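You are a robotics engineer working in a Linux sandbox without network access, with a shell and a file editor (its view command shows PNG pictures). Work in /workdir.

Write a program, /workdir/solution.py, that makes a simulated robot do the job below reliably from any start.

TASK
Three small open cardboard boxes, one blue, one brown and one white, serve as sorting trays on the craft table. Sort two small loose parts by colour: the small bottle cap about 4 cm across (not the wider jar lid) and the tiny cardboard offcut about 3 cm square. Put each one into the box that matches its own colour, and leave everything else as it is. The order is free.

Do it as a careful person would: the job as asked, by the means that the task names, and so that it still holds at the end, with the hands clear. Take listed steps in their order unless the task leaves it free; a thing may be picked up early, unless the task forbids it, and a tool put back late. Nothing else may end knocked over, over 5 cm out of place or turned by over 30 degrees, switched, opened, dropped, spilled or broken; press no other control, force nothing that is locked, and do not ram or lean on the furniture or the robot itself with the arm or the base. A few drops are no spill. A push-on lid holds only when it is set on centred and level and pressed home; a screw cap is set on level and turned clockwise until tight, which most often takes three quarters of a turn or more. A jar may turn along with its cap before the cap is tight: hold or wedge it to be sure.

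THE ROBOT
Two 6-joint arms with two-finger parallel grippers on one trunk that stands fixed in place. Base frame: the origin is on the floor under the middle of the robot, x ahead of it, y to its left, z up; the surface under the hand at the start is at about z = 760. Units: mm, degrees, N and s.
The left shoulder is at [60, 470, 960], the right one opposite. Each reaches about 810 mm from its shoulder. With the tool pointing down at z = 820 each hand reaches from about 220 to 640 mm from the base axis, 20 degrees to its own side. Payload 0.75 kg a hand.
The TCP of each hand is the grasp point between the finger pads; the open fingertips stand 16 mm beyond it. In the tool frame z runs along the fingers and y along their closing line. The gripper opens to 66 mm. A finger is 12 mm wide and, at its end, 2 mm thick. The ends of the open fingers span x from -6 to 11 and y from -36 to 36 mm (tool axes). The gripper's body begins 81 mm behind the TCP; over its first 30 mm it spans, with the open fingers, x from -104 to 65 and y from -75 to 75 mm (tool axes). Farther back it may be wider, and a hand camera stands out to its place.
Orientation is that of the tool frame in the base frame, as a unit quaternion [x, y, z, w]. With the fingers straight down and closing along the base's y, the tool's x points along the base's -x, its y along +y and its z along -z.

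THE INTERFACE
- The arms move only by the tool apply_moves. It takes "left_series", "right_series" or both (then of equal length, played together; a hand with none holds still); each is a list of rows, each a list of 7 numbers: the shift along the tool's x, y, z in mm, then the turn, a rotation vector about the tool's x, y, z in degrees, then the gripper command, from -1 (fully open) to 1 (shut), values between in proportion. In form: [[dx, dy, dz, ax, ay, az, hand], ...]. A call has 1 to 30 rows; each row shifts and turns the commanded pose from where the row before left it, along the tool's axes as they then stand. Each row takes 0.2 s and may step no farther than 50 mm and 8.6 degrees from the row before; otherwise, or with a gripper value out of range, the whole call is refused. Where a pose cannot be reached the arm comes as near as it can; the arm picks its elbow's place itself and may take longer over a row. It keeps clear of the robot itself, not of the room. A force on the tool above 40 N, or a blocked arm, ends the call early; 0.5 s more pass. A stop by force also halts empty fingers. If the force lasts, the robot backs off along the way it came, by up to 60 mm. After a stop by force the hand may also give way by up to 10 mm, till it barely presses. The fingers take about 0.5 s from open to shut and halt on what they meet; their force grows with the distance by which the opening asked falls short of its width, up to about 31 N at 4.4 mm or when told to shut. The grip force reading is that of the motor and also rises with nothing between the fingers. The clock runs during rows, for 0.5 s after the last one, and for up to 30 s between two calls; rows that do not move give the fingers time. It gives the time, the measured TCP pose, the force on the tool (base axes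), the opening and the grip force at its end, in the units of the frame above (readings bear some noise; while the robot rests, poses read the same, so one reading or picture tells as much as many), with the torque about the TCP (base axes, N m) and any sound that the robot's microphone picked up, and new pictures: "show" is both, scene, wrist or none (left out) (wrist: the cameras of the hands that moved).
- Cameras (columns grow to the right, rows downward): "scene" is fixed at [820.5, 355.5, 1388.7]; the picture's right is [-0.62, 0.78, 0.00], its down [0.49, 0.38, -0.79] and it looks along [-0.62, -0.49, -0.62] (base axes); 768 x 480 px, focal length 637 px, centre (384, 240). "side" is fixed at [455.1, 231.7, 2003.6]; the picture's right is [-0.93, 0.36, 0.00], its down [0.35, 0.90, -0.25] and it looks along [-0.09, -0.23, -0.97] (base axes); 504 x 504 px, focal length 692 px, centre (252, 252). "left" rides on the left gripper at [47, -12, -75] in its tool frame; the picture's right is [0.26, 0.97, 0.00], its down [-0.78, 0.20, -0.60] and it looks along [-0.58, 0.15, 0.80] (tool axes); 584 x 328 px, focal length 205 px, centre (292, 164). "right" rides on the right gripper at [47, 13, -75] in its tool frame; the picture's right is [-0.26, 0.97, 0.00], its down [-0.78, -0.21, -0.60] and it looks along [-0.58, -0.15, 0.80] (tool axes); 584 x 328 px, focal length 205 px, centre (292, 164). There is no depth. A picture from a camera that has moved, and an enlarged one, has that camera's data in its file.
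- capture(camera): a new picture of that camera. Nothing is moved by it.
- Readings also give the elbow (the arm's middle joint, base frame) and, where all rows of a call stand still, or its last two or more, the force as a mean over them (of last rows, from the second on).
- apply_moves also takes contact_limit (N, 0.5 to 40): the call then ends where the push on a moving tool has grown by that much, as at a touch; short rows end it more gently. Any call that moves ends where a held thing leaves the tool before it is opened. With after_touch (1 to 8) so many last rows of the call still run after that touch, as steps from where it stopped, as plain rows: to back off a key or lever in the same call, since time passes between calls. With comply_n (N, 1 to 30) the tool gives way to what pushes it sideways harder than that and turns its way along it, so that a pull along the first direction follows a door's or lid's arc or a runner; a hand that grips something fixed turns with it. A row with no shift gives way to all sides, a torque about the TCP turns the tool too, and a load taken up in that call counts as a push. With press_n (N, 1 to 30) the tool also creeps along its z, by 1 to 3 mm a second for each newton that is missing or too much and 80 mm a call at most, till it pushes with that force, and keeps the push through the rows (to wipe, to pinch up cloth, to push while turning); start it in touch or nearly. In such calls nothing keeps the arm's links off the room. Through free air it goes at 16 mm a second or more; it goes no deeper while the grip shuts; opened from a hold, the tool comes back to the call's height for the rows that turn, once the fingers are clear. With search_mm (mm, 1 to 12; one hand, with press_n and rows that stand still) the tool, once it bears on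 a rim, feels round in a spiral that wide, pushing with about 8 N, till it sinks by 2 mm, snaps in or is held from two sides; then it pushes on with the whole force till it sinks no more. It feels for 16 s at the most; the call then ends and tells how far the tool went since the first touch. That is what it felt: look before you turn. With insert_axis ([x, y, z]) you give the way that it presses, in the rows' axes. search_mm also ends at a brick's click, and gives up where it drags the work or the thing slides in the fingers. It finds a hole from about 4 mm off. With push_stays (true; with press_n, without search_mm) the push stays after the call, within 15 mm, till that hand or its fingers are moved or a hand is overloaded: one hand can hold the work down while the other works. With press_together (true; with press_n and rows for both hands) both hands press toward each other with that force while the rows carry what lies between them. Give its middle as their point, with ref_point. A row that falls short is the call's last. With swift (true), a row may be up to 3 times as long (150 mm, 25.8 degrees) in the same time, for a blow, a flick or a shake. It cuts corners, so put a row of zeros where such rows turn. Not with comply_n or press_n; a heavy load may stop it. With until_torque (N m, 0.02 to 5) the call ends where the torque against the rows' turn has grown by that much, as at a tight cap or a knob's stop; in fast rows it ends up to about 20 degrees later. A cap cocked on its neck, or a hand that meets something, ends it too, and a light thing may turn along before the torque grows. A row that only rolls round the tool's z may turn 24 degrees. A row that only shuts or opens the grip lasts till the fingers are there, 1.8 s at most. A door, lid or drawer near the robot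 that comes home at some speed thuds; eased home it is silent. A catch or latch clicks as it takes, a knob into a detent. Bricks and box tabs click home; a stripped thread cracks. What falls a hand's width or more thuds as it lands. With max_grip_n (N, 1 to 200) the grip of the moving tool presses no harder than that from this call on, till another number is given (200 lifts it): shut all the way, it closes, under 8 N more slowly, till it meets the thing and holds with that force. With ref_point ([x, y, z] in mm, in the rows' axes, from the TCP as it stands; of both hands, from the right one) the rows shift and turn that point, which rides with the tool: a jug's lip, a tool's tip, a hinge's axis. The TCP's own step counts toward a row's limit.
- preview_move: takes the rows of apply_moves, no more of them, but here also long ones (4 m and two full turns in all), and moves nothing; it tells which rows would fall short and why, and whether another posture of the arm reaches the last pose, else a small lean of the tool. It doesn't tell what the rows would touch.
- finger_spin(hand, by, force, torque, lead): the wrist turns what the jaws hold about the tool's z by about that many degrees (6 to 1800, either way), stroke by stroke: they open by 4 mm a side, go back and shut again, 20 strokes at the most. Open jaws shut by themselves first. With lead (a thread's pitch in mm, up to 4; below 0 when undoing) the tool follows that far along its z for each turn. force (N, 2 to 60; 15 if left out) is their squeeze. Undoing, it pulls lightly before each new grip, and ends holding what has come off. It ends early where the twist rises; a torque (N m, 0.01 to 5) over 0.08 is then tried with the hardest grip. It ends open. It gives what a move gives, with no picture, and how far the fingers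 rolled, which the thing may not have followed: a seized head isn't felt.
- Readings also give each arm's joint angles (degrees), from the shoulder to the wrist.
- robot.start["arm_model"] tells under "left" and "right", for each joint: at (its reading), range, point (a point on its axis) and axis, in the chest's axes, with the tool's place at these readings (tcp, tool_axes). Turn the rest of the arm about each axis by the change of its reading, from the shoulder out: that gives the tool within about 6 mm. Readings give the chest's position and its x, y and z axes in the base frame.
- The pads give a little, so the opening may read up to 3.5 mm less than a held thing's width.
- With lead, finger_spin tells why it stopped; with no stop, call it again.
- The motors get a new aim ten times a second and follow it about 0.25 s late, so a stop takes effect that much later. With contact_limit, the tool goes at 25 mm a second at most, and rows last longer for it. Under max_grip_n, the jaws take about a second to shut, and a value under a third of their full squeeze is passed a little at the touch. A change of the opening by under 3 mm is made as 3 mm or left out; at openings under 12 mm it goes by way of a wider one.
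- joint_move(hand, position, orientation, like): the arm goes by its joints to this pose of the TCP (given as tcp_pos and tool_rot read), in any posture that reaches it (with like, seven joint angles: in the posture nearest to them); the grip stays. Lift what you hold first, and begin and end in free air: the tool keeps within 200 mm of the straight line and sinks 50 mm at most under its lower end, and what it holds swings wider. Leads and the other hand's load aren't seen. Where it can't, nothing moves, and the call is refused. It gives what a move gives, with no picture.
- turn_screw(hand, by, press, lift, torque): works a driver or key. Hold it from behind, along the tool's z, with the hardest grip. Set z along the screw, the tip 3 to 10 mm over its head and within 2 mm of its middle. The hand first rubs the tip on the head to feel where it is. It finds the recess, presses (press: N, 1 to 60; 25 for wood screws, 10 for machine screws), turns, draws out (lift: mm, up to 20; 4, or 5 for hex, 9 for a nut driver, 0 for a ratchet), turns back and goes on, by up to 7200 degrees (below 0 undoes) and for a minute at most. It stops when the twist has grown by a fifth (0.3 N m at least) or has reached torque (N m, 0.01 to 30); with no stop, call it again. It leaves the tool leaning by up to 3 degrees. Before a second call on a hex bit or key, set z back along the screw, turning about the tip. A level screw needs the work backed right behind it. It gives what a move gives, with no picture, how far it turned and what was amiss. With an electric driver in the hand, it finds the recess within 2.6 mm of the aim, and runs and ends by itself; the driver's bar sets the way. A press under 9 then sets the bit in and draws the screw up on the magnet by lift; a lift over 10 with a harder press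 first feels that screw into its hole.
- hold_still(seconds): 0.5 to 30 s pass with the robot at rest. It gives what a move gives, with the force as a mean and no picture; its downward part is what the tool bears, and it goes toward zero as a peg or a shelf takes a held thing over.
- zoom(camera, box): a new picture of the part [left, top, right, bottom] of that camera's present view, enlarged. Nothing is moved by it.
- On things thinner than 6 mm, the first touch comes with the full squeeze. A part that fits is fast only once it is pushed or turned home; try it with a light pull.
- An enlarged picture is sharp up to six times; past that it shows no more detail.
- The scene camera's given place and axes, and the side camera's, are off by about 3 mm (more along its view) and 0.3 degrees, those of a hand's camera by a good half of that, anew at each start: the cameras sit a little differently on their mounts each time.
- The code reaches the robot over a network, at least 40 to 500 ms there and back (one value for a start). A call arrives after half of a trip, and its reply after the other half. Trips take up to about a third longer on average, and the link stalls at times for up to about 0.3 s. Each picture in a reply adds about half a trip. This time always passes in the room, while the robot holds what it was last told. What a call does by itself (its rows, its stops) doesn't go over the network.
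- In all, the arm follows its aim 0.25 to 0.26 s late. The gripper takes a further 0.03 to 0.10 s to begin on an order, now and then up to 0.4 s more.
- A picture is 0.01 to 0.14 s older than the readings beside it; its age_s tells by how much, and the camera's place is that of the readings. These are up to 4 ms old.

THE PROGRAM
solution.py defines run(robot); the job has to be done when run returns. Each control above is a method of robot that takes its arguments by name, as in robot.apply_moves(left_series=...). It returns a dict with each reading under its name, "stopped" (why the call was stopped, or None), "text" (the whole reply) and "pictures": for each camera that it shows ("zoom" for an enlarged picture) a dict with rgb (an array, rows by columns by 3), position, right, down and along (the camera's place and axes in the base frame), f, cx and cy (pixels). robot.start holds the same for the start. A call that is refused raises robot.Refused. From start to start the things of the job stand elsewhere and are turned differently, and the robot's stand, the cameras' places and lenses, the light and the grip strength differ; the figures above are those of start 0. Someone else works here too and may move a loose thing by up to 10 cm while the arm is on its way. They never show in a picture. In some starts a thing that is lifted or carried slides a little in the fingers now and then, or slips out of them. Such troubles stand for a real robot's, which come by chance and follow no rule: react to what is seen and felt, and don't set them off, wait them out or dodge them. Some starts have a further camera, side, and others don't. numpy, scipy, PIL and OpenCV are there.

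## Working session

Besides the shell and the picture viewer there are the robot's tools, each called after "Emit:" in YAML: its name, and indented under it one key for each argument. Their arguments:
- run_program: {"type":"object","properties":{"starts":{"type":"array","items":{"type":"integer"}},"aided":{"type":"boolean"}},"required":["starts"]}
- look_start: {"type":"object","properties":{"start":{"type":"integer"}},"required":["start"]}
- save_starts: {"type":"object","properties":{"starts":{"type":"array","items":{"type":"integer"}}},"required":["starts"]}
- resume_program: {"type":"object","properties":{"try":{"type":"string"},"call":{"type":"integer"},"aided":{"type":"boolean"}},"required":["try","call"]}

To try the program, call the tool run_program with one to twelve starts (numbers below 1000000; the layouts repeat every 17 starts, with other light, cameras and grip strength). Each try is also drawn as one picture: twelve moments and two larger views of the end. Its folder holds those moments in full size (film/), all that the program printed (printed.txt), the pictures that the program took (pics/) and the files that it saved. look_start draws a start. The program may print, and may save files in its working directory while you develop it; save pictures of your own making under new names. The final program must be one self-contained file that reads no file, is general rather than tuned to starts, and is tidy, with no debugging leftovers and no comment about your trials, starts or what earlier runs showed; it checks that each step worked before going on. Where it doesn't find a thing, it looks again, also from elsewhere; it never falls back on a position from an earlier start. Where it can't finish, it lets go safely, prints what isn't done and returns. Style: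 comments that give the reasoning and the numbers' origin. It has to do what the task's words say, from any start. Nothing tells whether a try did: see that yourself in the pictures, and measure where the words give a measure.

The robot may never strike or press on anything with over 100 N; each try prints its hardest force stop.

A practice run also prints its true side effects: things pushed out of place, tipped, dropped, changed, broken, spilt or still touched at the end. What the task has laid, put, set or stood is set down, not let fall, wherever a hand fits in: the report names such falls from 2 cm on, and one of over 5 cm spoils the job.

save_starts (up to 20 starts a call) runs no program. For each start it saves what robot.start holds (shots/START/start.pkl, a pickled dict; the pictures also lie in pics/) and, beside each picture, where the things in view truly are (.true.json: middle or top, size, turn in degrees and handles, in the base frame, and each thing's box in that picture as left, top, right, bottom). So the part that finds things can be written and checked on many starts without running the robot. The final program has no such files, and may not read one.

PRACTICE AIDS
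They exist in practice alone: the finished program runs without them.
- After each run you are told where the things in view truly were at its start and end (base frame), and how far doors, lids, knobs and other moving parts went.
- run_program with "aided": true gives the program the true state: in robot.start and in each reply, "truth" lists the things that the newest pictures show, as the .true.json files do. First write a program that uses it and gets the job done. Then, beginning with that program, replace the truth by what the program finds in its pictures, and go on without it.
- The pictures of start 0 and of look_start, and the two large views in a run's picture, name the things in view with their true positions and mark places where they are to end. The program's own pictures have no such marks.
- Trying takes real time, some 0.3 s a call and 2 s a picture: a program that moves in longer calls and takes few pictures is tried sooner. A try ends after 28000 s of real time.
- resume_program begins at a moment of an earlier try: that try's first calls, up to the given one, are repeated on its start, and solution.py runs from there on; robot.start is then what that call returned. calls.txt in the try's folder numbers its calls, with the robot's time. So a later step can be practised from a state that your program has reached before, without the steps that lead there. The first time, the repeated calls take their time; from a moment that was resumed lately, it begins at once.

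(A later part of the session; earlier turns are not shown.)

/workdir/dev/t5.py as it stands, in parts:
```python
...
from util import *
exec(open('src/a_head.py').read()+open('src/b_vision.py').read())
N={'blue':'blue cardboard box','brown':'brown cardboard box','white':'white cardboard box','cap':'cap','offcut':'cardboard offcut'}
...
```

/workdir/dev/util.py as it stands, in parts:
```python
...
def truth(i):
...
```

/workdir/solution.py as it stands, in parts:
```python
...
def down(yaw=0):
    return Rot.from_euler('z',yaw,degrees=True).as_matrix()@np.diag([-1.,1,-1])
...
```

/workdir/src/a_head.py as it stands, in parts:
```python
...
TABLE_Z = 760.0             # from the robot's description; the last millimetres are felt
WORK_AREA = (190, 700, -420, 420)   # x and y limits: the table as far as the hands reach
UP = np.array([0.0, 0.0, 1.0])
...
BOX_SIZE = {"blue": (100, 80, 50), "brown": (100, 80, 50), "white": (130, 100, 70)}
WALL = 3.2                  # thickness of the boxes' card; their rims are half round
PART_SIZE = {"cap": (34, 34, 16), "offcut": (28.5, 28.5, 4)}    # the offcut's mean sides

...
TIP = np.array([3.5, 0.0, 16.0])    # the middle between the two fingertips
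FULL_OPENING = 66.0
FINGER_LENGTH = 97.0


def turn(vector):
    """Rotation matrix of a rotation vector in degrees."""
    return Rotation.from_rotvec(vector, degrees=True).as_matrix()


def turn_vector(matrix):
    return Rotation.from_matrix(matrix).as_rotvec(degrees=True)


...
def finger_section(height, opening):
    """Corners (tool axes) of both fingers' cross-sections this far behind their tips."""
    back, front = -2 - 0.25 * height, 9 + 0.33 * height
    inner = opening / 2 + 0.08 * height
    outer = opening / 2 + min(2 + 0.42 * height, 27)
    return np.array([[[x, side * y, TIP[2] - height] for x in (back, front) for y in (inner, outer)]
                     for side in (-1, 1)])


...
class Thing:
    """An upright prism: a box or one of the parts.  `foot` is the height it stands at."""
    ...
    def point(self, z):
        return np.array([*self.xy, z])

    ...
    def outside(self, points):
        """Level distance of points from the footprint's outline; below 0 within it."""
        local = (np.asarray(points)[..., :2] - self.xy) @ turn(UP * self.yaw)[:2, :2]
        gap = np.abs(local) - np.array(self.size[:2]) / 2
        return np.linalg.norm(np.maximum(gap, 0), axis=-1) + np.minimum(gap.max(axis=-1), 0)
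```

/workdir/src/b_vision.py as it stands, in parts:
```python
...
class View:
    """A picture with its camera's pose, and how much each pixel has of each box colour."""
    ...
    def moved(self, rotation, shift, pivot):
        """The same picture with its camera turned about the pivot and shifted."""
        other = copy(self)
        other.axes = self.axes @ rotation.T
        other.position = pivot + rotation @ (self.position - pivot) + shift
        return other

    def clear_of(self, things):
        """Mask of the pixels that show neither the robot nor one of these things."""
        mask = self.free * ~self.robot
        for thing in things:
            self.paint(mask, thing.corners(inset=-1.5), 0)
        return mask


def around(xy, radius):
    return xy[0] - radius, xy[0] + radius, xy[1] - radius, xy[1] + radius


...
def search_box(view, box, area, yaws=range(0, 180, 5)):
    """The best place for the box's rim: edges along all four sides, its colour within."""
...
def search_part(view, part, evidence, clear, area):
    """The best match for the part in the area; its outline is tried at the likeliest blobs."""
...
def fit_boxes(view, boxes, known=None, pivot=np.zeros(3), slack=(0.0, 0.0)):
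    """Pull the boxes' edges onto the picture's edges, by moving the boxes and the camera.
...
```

```bash
cd /workdir; python3 - <<'E'
s=open('src/a_head.py').read()
s=s.replace("back, front = -2 - 0.25 * height, 9 + 0.33 * height","back, front = -2 - 0.33 * height, 9 + 0.24 * height + np.clip(0.4 * (height - 50), 0, 6)")
s=s.replace("FINGER_LENGTH = 97.0\n","")
s=s.replace("WALL = 3.2                  # thickness of the boxes' card; their rims are half round","WALL = 3.2                  # thickness of the boxes' walls and floors; the rims are half round")
s=s.replace("""PART_SIZE = {""","""PART_COLOUR = {"cap": "blue", "offcut": "brown"}
PART_SIZE = {""")
open('src/a_head.py','w').write(s)
E
cat > src/c_arm.py <<'E'
# ---------------------------------------------------------------------------- moving

SHOULDER = {"left": np.array([60.0, 470.0, 960.0]), "right": np.array([60.0, -470.0, 960.0])}
UPPER_ARM, FOREARM, WRIST_TO_TCP = 306.0, 300.0, 200.0      # from robot.start["arm_model"]
# Nearer to the straight arm (606), the elbow's friction reads as a force that stops a move.
REACH = 580.0
# How far a joint's command has to lead it before it moves, upward and downward in angle:
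# some three quarters of what was measured, so that taking up this slack never overshoots.
LEAD = np.array([[0.12, 0.45, 0.35, 0.25, 0.2, 0.15], [-0.12, -1.5, -0.3, -0.25, -0.2, -0.15]])
POINTING_DOWN = np.diag([-1.0, 1.0, -1.0])


class Setback(Exception):
    """A step did not work out; the part is then looked for anew."""


@dataclass
class Pose:
    """The middle between the fingertips, and yaw, pitch and roll from pointing straight down."""
    tip: np.ndarray
    angles: np.ndarray

    @property
    def axes(self):
        return Rotation.from_euler("ZYX", self.angles, degrees=True).as_matrix() @ POINTING_DOWN

    def place(self, points):
        """Base coordinates of points that are given in the tool's axes."""
        return self.tip + (points - TIP) @ self.axes.T

    def raised_to(self, z):
        """This pose drawn back along the fingers until their tips are at height z."""
        along = self.axes[:, 2]
        return Pose(self.tip + along * (z - self.tip[2]) / along[2], self.angles)


def joints_of(tcp, axes, shoulder):
    """Waist, shoulder, elbow and the three wrist angles for a pose of the TCP."""
    x, y, z = tcp - WRIST_TO_TCP * axes[:, 2] - shoulder
    cosine = (x * x + y * y + z * z - UPPER_ARM ** 2 - FOREARM ** 2) / (2 * UPPER_ARM * FOREARM)
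    elbow = np.arccos(np.clip(cosine, -1, 1))
    lift = np.arctan2(np.hypot(x, y), z) - np.arctan2(FOREARM * np.sin(elbow), UPPER_ARM + FOREARM * np.cos(elbow))
    waist = np.arctan2(y, x)
    wrist = Rotation.from_euler("ZY", [waist, lift + elbow]).inv() * Rotation.from_matrix(axes)
    return np.degrees([waist, lift, elbow, *wrist.as_euler("ZYZ")])


def tcp_of(joints, shoulder):
    """The inverse of joints_of."""
    upper = Rotation.from_euler("ZY", joints[:2], degrees=True)
    fore = upper * Rotation.from_euler("Y", joints[2], degrees=True)
    axes = (fore * Rotation.from_euler("ZYZ", joints[3:], degrees=True)).as_matrix()
    return shoulder + upper.apply(UP * UPPER_ARM) + fore.apply(UP * FOREARM) + WRIST_TO_TCP * axes[:, 2], axes


def wrapped(angles):
    return (angles + 180) % 360 - 180


class Arm:
    """One arm, moved by true poses: it allows for the readings' error and the joints' slack."""

    def __init__(self, robot, side):
        self.robot, self.side, self.shoulder = robot, side, SHOULDER[side]
        self.outward = np.sign(self.shoulder[1])
        self.reply = robot.start
        self.command = self.reading()       # rows add up on the command, not on the reading
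        self.grip = -1.0
        self.twist, self.offset = np.eye(3), np.zeros(3)    # from the read TCP to the true one
        self.registered = False
        self.load = None                    # corners of the held part, in the tool's axes

    def read(self, name):
        return np.array(self.reply[f"{self.side}_{name}"], float)

    def reading(self):
        return self.read("tcp_pos"), Rotation.from_quat(self.read("tool_rot")).as_matrix()

    @property
    def pose(self):
        tcp, axes = self.reading()
        axes = self.twist @ axes
        angles = Rotation.from_matrix(axes @ POINTING_DOWN).as_euler("ZYX", degrees=True)
        return Pose(tcp + self.offset + axes @ TIP, angles)

    def as_read(self, pose):
        return pose.place(np.zeros(3)) - self.offset, self.twist.T @ pose.axes

    def stretch(self, pose):
        """Distance from the shoulder to the wrist; the pose may hold many tips at once."""
        tcp, axes = self.as_read(pose)
        return np.linalg.norm(tcp - WRIST_TO_TCP * axes[:, 2] - self.shoulder, axis=-1)

    def joints(self):
        return joints_of(*self.reading(), self.shoulder)

    def lead(self):
        return wrapped(joints_of(*self.command, self.shoulder) - self.joints())

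    def send(self, commands, rest=1, **options):
        """Run through commanded poses, in rows well within the limits of 50 mm and 8.6 degrees."""
        rows = []
        for tcp, axes in commands:
            shift, spin = tcp - self.command[0], turn_vector(self.command[1].T @ axes)
            count = int(max(np.linalg.norm(shift) / 45, np.linalg.norm(spin) / 8.4)) + 1
            rows += [[*(self.command[1] @ turn(spin * i / count)).T @ shift / count, *spin / count, self.grip]
                     for i in range(count)]
            self.command = tcp, axes
        rows = np.array(rows + [[0] * 6 + [self.grip]] * rest, float).tolist()
        for first in range(0, len(rows), 30):
            self.reply = self.robot.apply_moves(**{f"{self.side}_series": rows[first:first + 30]}, **options)
            if self.reply["stopped"]:
                self.command = self.reading()       # a stop puts the command about there
                raise Setback(f"the {self.side} arm {self.reply['stopped']}")

    def move(self, goal, step=25.0):
        """Go straight to the pose.  A joint that turns back is first given its slack."""
        start, joints, lead = self.pose, self.joints(), self.lead()
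        count = int(max(np.linalg.norm(goal.tip - start.tip) / step, np.abs(goal.angles - start.angles).max() / 7)) + 1
        commands = []
        for share in np.arange(1, count + 1) / count:
            waypoint = Pose(start.tip + share * (goal.tip - start.tip), start.angles + share * (goal.angles - start.angles))
            change = wrapped(joints_of(*self.as_read(waypoint), self.shoulder) - joints)
            lead = np.where(change > 0.08, np.maximum(lead, LEAD[0]), lead)
            lead = np.where(change < -0.08, np.minimum(lead, LEAD[1]), lead)
            if not commands:
                commands.append(tcp_of(joints + lead, self.shoulder))
            joints = joints + change
            commands.append(tcp_of(joints + lead, self.shoulder))
        self.send(commands)

    def miss(self, goal):
        """How far the tips are off the line along the goal's fingers."""
        return np.linalg.norm(goal.raised_to(self.pose.tip[2]).tip - self.pose.tip)

    def settle(self, goal, tolerance=1.5, step=25.0):
        """Move, and correct till the readings agree; the height matters less than the line."""
        for _ in range(4):
            self.move(goal, step)
            if self.miss(goal) < tolerance and abs(self.pose.tip[2] - goal.tip[2]) < 2 * tolerance:
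                break

    def travel(self, goal):
        """Rise above the boxes, cross over and come down to the goal."""
        if self.pose.tip[2] < min(CRUISE_Z, goal.tip[2]) - 10:
            self.settle(self.pose.raised_to(min(CRUISE_Z, goal.tip[2])), tolerance=4, step=12)
        self.settle(goal, tolerance=4)

    def lower(self, goal):
        """Creep along the fingers toward the goal; tell whether something stopped them.

        Friction drowns a light touch in the force reading, but the tips then stall while
        their command goes on.  Each millimetre of that presses with about 1.6 N.
        """
        free_lead, stalled = self.lead(), 0.0
        for _ in range(15):
            z = self.pose.tip[2]
            step = min(2.5, z - goal.tip[2])
            if step < 0.8:
                break
            self.move(Pose(goal.tip, self.pose.angles).raised_to(z - step))
            short = self.pose.tip[2] - (z - step)
            if short < 0.3 * step:
                free_lead, stalled = self.lead(), 0.0
            elif (stalled := stalled + short) > 3.5:
                self.send([tcp_of(self.joints() + free_lead, self.shoulder)])       # ease off
                return True
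        return False

    def open_to(self, width):
        self.grip = float(np.clip(1 - 2 * width / FULL_OPENING, -1, 1))
        self.send([], rest=3)

    def shut(self, force):
        self.grip = 1.0
        self.send([], rest=8, max_grip_n=force)

    def park(self):
        """High up at the arm's own side, out of the scene camera's and the other hand's way."""
        goal = Pose(np.array([300.0, 370.0 * self.outward, 1050.0]), np.zeros(3))
        if np.linalg.norm(goal.tip - self.pose.tip) > 40:
            if self.pose.tip[2] < CRUISE_Z - 10:
                self.settle(self.pose.raised_to(CRUISE_Z), tolerance=4, step=12)
            self.move(goal, step=35)

    def view(self):
        """A new picture of the hand's camera, with the pose corrected as far as that is known."""
        picture = self.robot.capture(camera=self.side)["pictures"][self.side]
        tcp, axes = self.reading()
        sections = [finger_section(height, self.read("width")) for height in (0, 50, 62, 74)]
        hiding = [finger for pair in zip(sections, sections[1:]) for finger in np.concatenate(pair, axis=1)]
        if self.load is not None:
            hiding.append(self.load + 0.2 * (self.load - self.load.mean(axis=0)))
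        return View(picture, [tcp + points @ axes.T for points in hiding]).moved(self.twist, self.offset, tcp)


E
cat > src/d_plan.py <<'E'
# ---------------------------------------------------------------------------- planning

def hand_points(opening):
    """Points on the hull around both fingers, and under the body and the camera (tool axes)."""
    points = []
    for height in range(0, 76, 5):
        corners = finger_section(height, opening).reshape(-1, 3)
        low, high = corners.min(axis=0), corners.max(axis=0)
        points += product(np.linspace(low[0], high[0], 3), (low[1], high[1]), [low[2]])
        points += product((low[0], high[0]), np.linspace(low[1], high[1], 7)[1:-1], [low[2]])
    points += product((-28, 0, 28), np.linspace(-75, 75, 7), [-81])     # the fingers' rail
    points += product((37, 50, 65), (-25, 0, 25), [-63])                # the camera
    points += product((-104, -75, -50), (-30, 0, 30), [-81])            # the housing opposite
    return np.array(points)


def clearance(points, obstacles, within=None):
    """Least gap between points (..., n, 3) and the obstacles; they're to stay inside `within`."""
    gap = np.full(points.shape[:-2], 50.0)
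    for thing in obstacles:
        level = thing.outside(points)
        level = -level - WALL if thing is within else level
        gap = np.minimum(gap, np.maximum(level, points[..., 2] - thing.top).min(axis=-1))
    return gap


@dataclass
class Plan:
    pose: Pose
    opening: float
    cost: float


def best_plan(arm, options, obstacles, within, load=np.zeros((0, 3))):
    """The cheapest of the options: (cost, opening, angles, tips, the tips' own costs).

    A gap under 7 mm, twice what the hand may miss its aim by, costs a point a millimetre.
    Leaning costs too, but far places are only reached that way.
    """
    best, hands = Plan(None, 0, np.inf), {}
    for cost, opening, angles, tips, tip_costs in sorted(options, key=lambda option: option[0]):
        if cost >= best.cost:
            break
        poses = Pose(tips, angles)
        back = poses.axes[:, 2] * (CRUISE_Z - tips[0, 2]) / poses.axes[2, 2]
        reachable = np.maximum(arm.stretch(poses), arm.stretch(Pose(tips + back, angles))) < REACH
        if not reachable.any():
            continue
        if opening not in hands:
            hands[opening] = np.vstack([hand_points(opening), load])
        tips, tip_costs = tips[reachable], tip_costs[reachable]
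        gaps = clearance(Pose(tips[:, None], angles).place(hands[opening]), obstacles, within)
        costs = cost + tip_costs + np.maximum(7 - gaps, 0) + 3 * np.maximum(1 - gaps, 0)
        if costs.min() < best.cost:
            best = Plan(Pose(tips[costs.argmin()], angles), opening, costs.min())
    return best


def square_yaws(yaw):
    """The yaws that are square to this one and that the wrists have room for."""
    return [y for y in yaw % 90 + np.arange(-180, 181, 90) if abs(y) <= 100]


def plan_grasp(arm, part, obstacles, within, avoid):
    """Where to pinch the part.  Both tips stay level, as the offcut is only 4 mm thick."""
    is_cap = part.name == "cap"
    shifts = np.array([0.0] if is_cap else [0, -2, 2, -4, 4, -6, 6])    # along the offcut's side
    options = []
    for yaw, pitch, spare in product(np.arange(-90, 91, 10) if is_cap else square_yaws(part.yaw),
                                     range(-32, 33, 4), (24, 18, 12)):
        tips = part.point(part.foot + (4 if is_cap else 0)) + np.outer(shifts, turn(UP * yaw)[:, 0])
        cost = 0.15 * abs(pitch) + 0.01 * abs(yaw) + 0.2 * (24 - spare)
        cost += sum(4 for failed in avoid if abs(wrapped(2 * (yaw - failed))) < 50)
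        options.append((cost, part.size[0] + spare, np.array([yaw, pitch, 0.0]), tips, 0.3 * abs(shifts)))
    return best_plan(arm, options, obstacles, within)


def plan_release(arm, load, width, box, obstacles):
    """Where to let go on the box's floor: the opened hand and its load have to fit the walls."""
    shifts = np.array(list(product(range(-21, 22, 3), repeat=2)))
    shifts = shifts[np.linalg.norm(shifts, axis=1) < 23]
    tips_and_load = np.vstack([finger_section(0, width).reshape(-1, 3), load])
    options = []
    for angles in product(square_yaws(box.yaw), range(-32, 33, 4), range(-24, 25, 4)):
        angles = np.array(angles, float)
        hang = Pose(np.zeros(3), angles).place(tips_and_load)[:, 2].min()
        tips = np.column_stack([box.xy + shifts, np.full(len(shifts), box.foot + WALL - hang)])
        cost = 0.1 * np.hypot(angles[1], 1.3 * angles[2]) + 0.005 * abs(angles[0])
        options.append((cost, width + RELEASE_SPARE, angles, tips, 0.04 * np.linalg.norm(shifts, axis=1)))
    return best_plan(arm, options, obstacles, box, load)


def plan_look(arm, xy, z):
    """A pose with the tips at height z that has the place in the open part of the picture."""
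    outward = xy - arm.shoulder[:2]
    outward /= np.linalg.norm(outward)
    for lean in range(0, 50, 4):
        angles = np.array([0.0, -lean * outward[0], lean * outward[1]])
        pose = Pose(np.array([xy[0] - 15, xy[1], TABLE_Z + 30]), angles).raised_to(z)
        if arm.stretch(pose) < REACH - 15:
            return pose
    raise Setback(f"the {arm.side} hand cannot look at {np.round(xy)}")


E
cat > src/e_job.py <<'E'
# ---------------------------------------------------------------------------- the job

class Job:
    def __init__(self, robot):
        self.robot = robot
        self.arms = [Arm(robot, side) for side in SHOULDER]
        self.boxes = {}         # by colour, where they were last seen
        self.parts = {}         # by name, likewise

    def obstacles(self, part):
        return [*self.boxes.values(), *(other for other in self.parts.values() if other.name != part.name)]

    def survey(self):
        """Map the boxes and the parts with the scene camera."""
        for arm in self.arms:
            arm.park()
        view = View(self.robot.capture(camera="scene")["pictures"]["scene"])
        for colour, size in BOX_SIZE.items():
            box = search_box(view, Thing("box", colour, size), WORK_AREA)
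            if box.score > 0.45:
                self.boxes[colour] = fit_boxes(view, [box])[2][0]
        for name, colour in PART_COLOUR.items():
            part = search_part(view, Thing(name, colour, PART_SIZE[name]), view.colour[colour],
                               view.clear_of(self.boxes.values()), WORK_AREA)
            if part.score > 0.1:
                self.parts[name] = part

    def look(self, arm):
        """Take a hand picture; correct the arm's pose and the map from the boxes in it."""
        view = arm.view()
        radius, turns = (20, np.arange(-4, 5, 2)) if arm.registered else (70, np.arange(-12, 13, 3))
        found = [search_box(view, box, around(box.xy, radius), box.yaw + turns) for box in self.boxes.values()]
        found = [box for box in found if box.score > 0.3]
        self.seen = []
        if found:
            pivot = arm.reading()[0] + arm.offset
            rotation, shift, found = fit_boxes(view, found, self.boxes, pivot, (2.5, 0.6) if arm.registered else (8, 4))
            found = [box for box in found if box.score > 0.3]
            if found:
                view = view.moved(rotation, shift, pivot)
                arm.twist, arm.offset, arm.registered = rotation @ arm.twist, arm.offset + shift, True
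                self.boxes.update({box.colour: box for box in found})
                self.seen = [box.colour for box in found]
        return view

    def sight(self, arm, part, radius):
        view = self.look(arm)
        found = search_part(view, part, view.colour[part.colour], view.clear_of(self.boxes.values()), around(part.xy, radius))
        if found.score < 0.45:
            raise Setback(f"the {part.name} is not where it was seen")
        self.parts[part.name] = found
        return found

    def choose_arm(self, part, box):
        def cost(arm):
            grasp = plan_grasp(arm, part, self.obstacles(part), None, [])
            if grasp.pose is None:
                return np.inf
            load = TIP + (part.corners() - grasp.pose.tip) @ grasp.pose.axes
            return grasp.cost + plan_release(arm, load, part.size[0], box, list(self.boxes.values())).cost
        return min(self.arms, key=cost)

    def pick(self, arm, part):
        plan = plan_grasp(arm, part, self.obstacles(part), None, [])
        for _ in range(4):
            arm.travel(plan.pose.raised_to(CRUISE_Z))
            part = self.sight(arm, part, 130)
            plan = plan_grasp(arm, part, self.obstacles(part), None, [])
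            if arm.miss(plan.pose) < 12 and np.abs(arm.pose.angles - plan.pose.angles).max() < 10:
                break
        arm.open_to(plan.opening)
        goal = plan.pose
        for height in (65, 25):
            arm.settle(goal.raised_to(part.foot + height), step=12)
            again = self.sight(arm, part, 40)
            if np.linalg.norm(again.xy - part.xy) > 7:
                raise Setback(f"the {part.name} has been moved")
            goal, part = Pose(goal.tip + [*(again.xy - part.xy), 0], goal.angles), again
        arm.settle(goal.raised_to(part.foot + 9), step=6)
        touched = arm.lower(goal if part.name == "cap" else goal.raised_to(part.foot - 7))
        self.look(arm)
        arm.shut(GRIP_FORCE)
        if abs(arm.read("width") - part.size[0]) > 7:
            raise Setback(f"the fingers missed the {part.name}")
        arm.load = TIP + (part.corners() - arm.pose.tip) @ arm.pose.axes
        arm.load[:, 1] -= arm.load[:, 1].mean()
        arm.settle(arm.pose.raised_to(CRUISE_Z), tolerance=4, step=10)

    def place(self, arm, part):
        width = float(arm.read("width"))
        for _ in range(4):
            plan = plan_release(arm, arm.load, width, self.boxes[part.colour], list(self.boxes.values()))
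            if arm.miss(plan.pose) < 8 and np.abs(arm.pose.angles - plan.pose.angles).max() < 6:
                break
            arm.travel(plan.pose.raised_to(CRUISE_Z))
            self.look(arm)
        box, goal = self.boxes[part.colour], plan.pose
        for z in (box.top + 15, box.top - 20, goal.tip[2] + 7):
            arm.settle(goal.raised_to(z), step=8)
        arm.lower(goal.raised_to(goal.tip[2] - 5))
        self.look(arm)
        arm.load = None
        arm.open_to(plan.opening)
        arm.settle(arm.pose.raised_to(box.top + 15), tolerance=3, step=6)
        arm.open_to(FULL_OPENING)
        self.look(arm)
        arm.travel(plan_look(arm, box.xy, CRUISE_Z + 20))
        self.look(arm)

    def sort(self, name):
        self.survey()
        part = self.parts[name]
        box = self.boxes[part.colour]
        arm = self.choose_arm(part, box)
        arm.travel(plan_look(arm, box.xy, LOOK_Z))
        self.look(arm)
        self.pick(arm, part)
        self.place(arm, part)
        del self.parts[name]


def run(robot):
    job = Job(robot)
    for name in PART_SIZE:
        try:
            job.sort(name)
        except Setback as setback:
            print(setback)
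    for arm in job.arms:
        arm.park()
E
python3 - <<'E'
s=open('/workdir/src/a_head.py').read()
s=s.replace("""FULL_OPENING = 66.0
""","""FULL_OPENING = 66.0
GRIP_FORCE = 7.0            # holds a few grams many times over, and crushes neither part
RELEASE_SPARE = 7.0         # opening beyond the part's width: the pads give up to 3.5 of it

CRUISE_Z = TABLE_Z + 105    # fingertips in transit: 35 over the tallest box
LOOK_Z = TABLE_Z + 180      # from here a hand's camera takes in a whole box
""")
open('/workdir/src/a_head.py','w').write(s)
E
cat > dev/trailer.py <<'E'


# ======== DEV ONLY
import pickle as _pk, time as _time, traceback as _tb
np.set_printoptions(precision=1, suppress=True, linewidth=200)
_LOG = []
def _f(t):
    if isinstance(t, Thing): return f"{t.name[:3]}/{t.colour[:2]} {t.xy} {t.yaw:.1f} s{t.score:.2f}"
    if isinstance(t, Pose): return f"{t.tip}{t.angles}"
    if isinstance(t, Plan): return f"plan {_f(t.pose)} o{t.opening:.0f} c{t.cost:.1f}"
    if isinstance(t, Arm): return t.side
    if isinstance(t, View): return 'view'
    return str(t)[:100]
class _Proxy:
    def __init__(s, r): s._r = r; s.start = r.start; s.Refused = r.Refused; s.n = 0; _LOG.append(('start', {}, r.start))
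    def __getattr__(s, n):
        f = getattr(s._r, n)
        def g(**k):
            r = f(**k); s.n += 1; _LOG.append((n, k, r))
            if r.get('stopped'): print('   STOP', s.n, r['stopped'])
            for kk in r:
                if 'sound' in kk or 'heard' in kk: print('   SOUND', kk, str(r[kk]))
            return r
        return g
def _wrap(cls, name, after):
    f = getattr(cls, name) if cls else globals()[name]
    def g(*a, **k):
        t0 = _time.time(); r = f(*a, **k); after(r, _time.time() - t0, *a); return r
    if cls: setattr(cls, name, g)
    else: globals()[name] = g
def _mv(r, dt, s, goal, *a):
    print(f"  mv#{s.robot.n} {s.side[0]} {_f(goal)} err {s.pose.tip-goal.tip}{s.pose.angles-goal.angles} lead {s.lead()} F {s.read('wrist_force')} w{s.read('width')}")
_wrap(Arm, 'move', _mv)
_wrap(Arm, 'lower', lambda r, dt, s, g: print('LOWER', r, _f(s.pose)))
_wrap(Arm, 'shut', lambda r, dt, s, g: print('SHUT', s.read('width'), s.read('finger_force'), _f(s.pose)))
_wrap(Arm, 'open_to', lambda r, dt, s, g: print('OPEN', round(g, 1), s.read('width')))
def _lk(r, dt, s, arm, *a):
    _LOG.append(('view', dict(n=arm.robot.n, side=arm.side, position=r.position, axes=r.axes, boxes={k: vars(b) for k, b in s.boxes.items()}, free=r.free > 0, load=arm.load, pose=vars(arm.pose)), None))
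    print(f"LOOK#{arm.robot.n} {turn_vector(arm.twist)} {arm.offset}", [_f(s.boxes[c]) for c in getattr(s, 'seen', [])], f'{dt:.1f}s')
_wrap(Job, 'look', _lk)
_wrap(Job, 'survey', lambda r, dt, s, *a: print('SURVEY', [_f(t) for t in [*s.boxes.values(), *s.parts.values()]], f'{dt:.1f}s'))
for _n in ('search_part', 'plan_grasp', 'plan_release'):
    _wrap(None, _n, lambda r, dt, *a, _n=_n: print(_n, _f(a[0]), _f(r), f'{dt:.1f}s'))
_run = run
def run(robot):
    try:
        _run(_Proxy(robot))
    finally:
        _pk.dump(_LOG, open('log.pkl', 'wb'))
E
cat > build.sh <<'E'
#!/bin/bash
cd /workdir; cat src/[a-e]_*.py > solution.py; [ "$1" = dev ] && cat dev/trailer.py >> solution.py; python3 -c "import solution" && wc -l solution.py
E
chmod +x build.sh; ./build.sh dev
cat > dev/t7.py <<'E'
import sys,time; sys.path.insert(0,'dev')
from util import *
import glob
exec(''.join(open(f).read() for f in sorted(glob.glob('src/[a-e]_*.py'))))
np.set_printoptions(precision=1,suppress=True)
N={'blue':'blue cardboard box','brown':'brown cardboard box','white':'white cardboard box','cap':'cap','offcut':'cardboard offcut'}
class R: pass
for i in range(17):
    t=truth(i); r=R(); r.start=load(i)
    boxes={c:Thing('box',c,BOX_SIZE[c],np.array(t[N[c]]['centre'][:2]),t[N[c]]['yaw']) for c in BOX_SIZE}
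    for n,c in PART_COLOUR.items():
        part=Thing(n,c,PART_SIZE[n],np.array(t[N[n]]['centre'][:2]),t[N[n]]['yaw']-3)
        res=[]
        t0=time.time()
        for side in SHOULDER:
            arm=Arm(r,side)
            g=plan_grasp(arm,part,list(boxes.values()),None,[])
            if g.pose is None: continue
            ld=TIP+(part.corners()-g.pose.tip)@g.pose.axes
            p=plan_release(arm,ld,part.size[0],boxes[c],list(boxes.values()))
            if p.pose is None: continue
            cg=clearance(g.pose.place(hand_points(g.opening)),boxes.values())
            cp=clearance(p.pose.place(np.vstack([hand_points(p.opening),ld])),boxes.values(),boxes[c])
            res.append((g.cost+p.cost,f'{side[0]} grasp {g.pose.angles} o{g.opening} c{g.cost:.1f} gap{cg:.0f} | rel {p.pose.angles} d{p.pose.tip-boxes[c].point(763)} c{p.cost:.1f} gap{cp:.1f}'))
        print(i,n,min(res)[1] if res else None,f'{time.time()-t0:.1f}')
E
python3 dev/t7.py
```

```text
841 solution.py
0 cap r grasp [0. 0. 0.] o58 c0.0 gap31 | rel [  4. -24.  16.] d[ 9.  18.  11.8] c11.8 gap0.6 2.4
0 offcut l grasp [-20.  -4.   0.] o52.5 c0.8 gap23 | rel [-15.   0.  -4.] d[-6.  -3.   2.2] c0.9 gap6.9 0.3
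1 cap r grasp [0. 0. 0.] o58 c0.0 gap31 | rel [13. -4.  0.] d[0.  0.  5.4] c2.1 gap5.4 1.5
1 offcut l grasp [-12. -16.   0.] o52.5 c2.5 gap50 | rel [2. 0. 0.] d[0.  0.  4.1] c0.0 gap7.1 0.2
2 cap r grasp [0. 0. 0.] o58 c0.0 gap31 | rel [21. -8.  0.] d[0.  0.  6.5] c2.5 gap5.4 2.4
2 offcut l grasp [40.  0.  0.] o52.5 c0.4 gap47 | rel [67.  0.  0.] d[0.  0.  0.2] c1.3 gap6.0 0.9
3 cap r grasp [0. 0. 0.] o58 c0.0 gap31 | rel [23.  0.  0.] d[0.  0.  4.2] c1.7 gap5.4 1.5
3 offcut l grasp [ 29. -20.   0.] o52.5 c3.8 gap6 | rel [-13.   0.   0.] d[0.  0.  5.1] c0.1 gap8.1 0.7
4 cap r grasp [0. 0. 0.] o58 c0.0 gap25 | rel [29.  0.  0.] d[0.  0.  4.2] c1.7 gap5.4 1.4
4 offcut l grasp [29.  0.  0.] o52.5 c0.3 gap47 | rel [21.  0.  0.] d[0.  0.  0.2] c1.1 gap6.0 1.1
5 cap l grasp [0. 0. 0.] o58 c0.0 gap10 | rel [-42.  -8.   0.] d[0.  0.  6.5] c2.6 gap5.4 3.3
5 offcut l grasp [42.  0.  0.] o52.5 c0.4 gap47 | rel [4. 0. 0.] d[0.  0.  0.2] c1.0 gap6.0 0.7
6 cap r grasp [0. 0. 0.] o58 c0.0 gap13 | rel [45.  0.  0.] d[0.  0.  4.2] c1.8 gap5.4 1.5
6 offcut l grasp [-8.  0.  0.] o52.5 c0.1 gap19 | rel [78.  0.  0.] d[0.  0.  0.2] c1.3 gap6.0 0.8
7 cap r grasp [0. 0. 0.] o58 c0.0 gap12 | rel [-38.   0.   4.] d[3.  3.  5.4] c2.7 gap5.2 3.3
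7 offcut l grasp [-6.  0.  0.] o52.5 c0.1 gap47 | rel [57.  0.  0.] d[0.  0.  0.2] c1.2 gap6.0 0.7
8 cap r grasp [0. 0. 0.] o58 c0.0 gap23 | rel [13. -8.  0.] d[0.  0.  6.5] c2.5 gap5.4 1.5
8 offcut l grasp [-13.   0.   0.] o52.5 c0.1 gap50 | rel [-59. -20.   4.] d[ 6. -3.  6.] c5.8 gap3.8 1.9
9 cap r grasp [0. 0. 0.] o58 c0.0 gap31 | rel [73. -4.  0.] d[0.  0.  5.4] c2.4 gap5.4 1.8
9 offcut l grasp [93.  8.  0.] o52.5 c2.1 gap7 | rel [-12.   0.  -4.] d[-6.  -3.   3.2] c1.0 gap6.8 0.3
10 cap r grasp [0. 0. 0.] o58 c0.0 gap31 | rel [-18.   0.   0.] d[0.  0.  4.2] c1.7 gap5.4 1.5
10 offcut l grasp [1. 0. 0.] o52.5 c0.0 gap45 | rel [-27.   0.   0.] d[0.  0.  0.2] c1.1 gap6.0 2.9
11 cap r grasp [0. 0. 0.] o58 c0.0 gap17 | rel [ 40. -12.   0.] d[0.  0.  7.6] c3.0 gap5.4 1.8
11 offcut l grasp [-11.   0.   0.] o52.5 c0.1 gap44 | rel [75.  4. -4.] d[6.  0.  2.2] c2.7 gap5.6 1.8
12 cap r grasp [0. 0. 0.] o58 c0.0 gap24 | rel [89.  0.  0.] d[0.  0.  4.2] c2.0 gap5.4 2.7
12 offcut l grasp [-58.   0.   0.] o52.5 c1.2 gap15 | rel [46.  0.  0.] d[0.  0.  0.2] c1.2 gap6.0 1.4
13 cap r grasp [0. 0. 0.] o58 c0.0 gap26 | rel [-19.   0.   4.] d[0.  3.  5.4] c2.5 gap5.2 2.0
13 offcut l grasp [-26.  -4.   0.] o52.5 c0.9 gap47 | rel [47.  0.  4.] d[-6.   0.   2.2] c1.0 gap7.0 0.7
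14 cap r grasp [0. 0. 0.] o58 c0.0 gap23 | rel [-76.   8.  16.] d[15.   3.   9.2] c7.4 gap2.8 3.2
14 offcut l grasp [-30. -12.   0.] o52.5 c2.1 gap9 | rel [77.  0.  0.] d[0.  0.  3.2] c1.2 gap6.2 1.0
15 cap r grasp [0. 0. 0.] o58 c0.0 gap31 | rel [ 2. -4.  0.] d[-3.   0.   5.4] c2.2 gap5.3 2.8
15 offcut l grasp [-2. -4.  0.] o52.5 c0.6 gap25 | rel [23.  0. -4.] d[-3.  -6.   2.2] c0.9 gap7.0 0.5
16 cap r grasp [0. 0. 0.] o58 c0.0 gap11 | rel [53.  0.  0.] d[0.  0.  4.2] c1.9 gap5.4 1.3
16 offcut l grasp [44.  0.  0.] o52.5 c0.4 gap47 | rel [17.  0.  0.] d[0.  0.  0.2] c1.0 gap6.0 0.6
```

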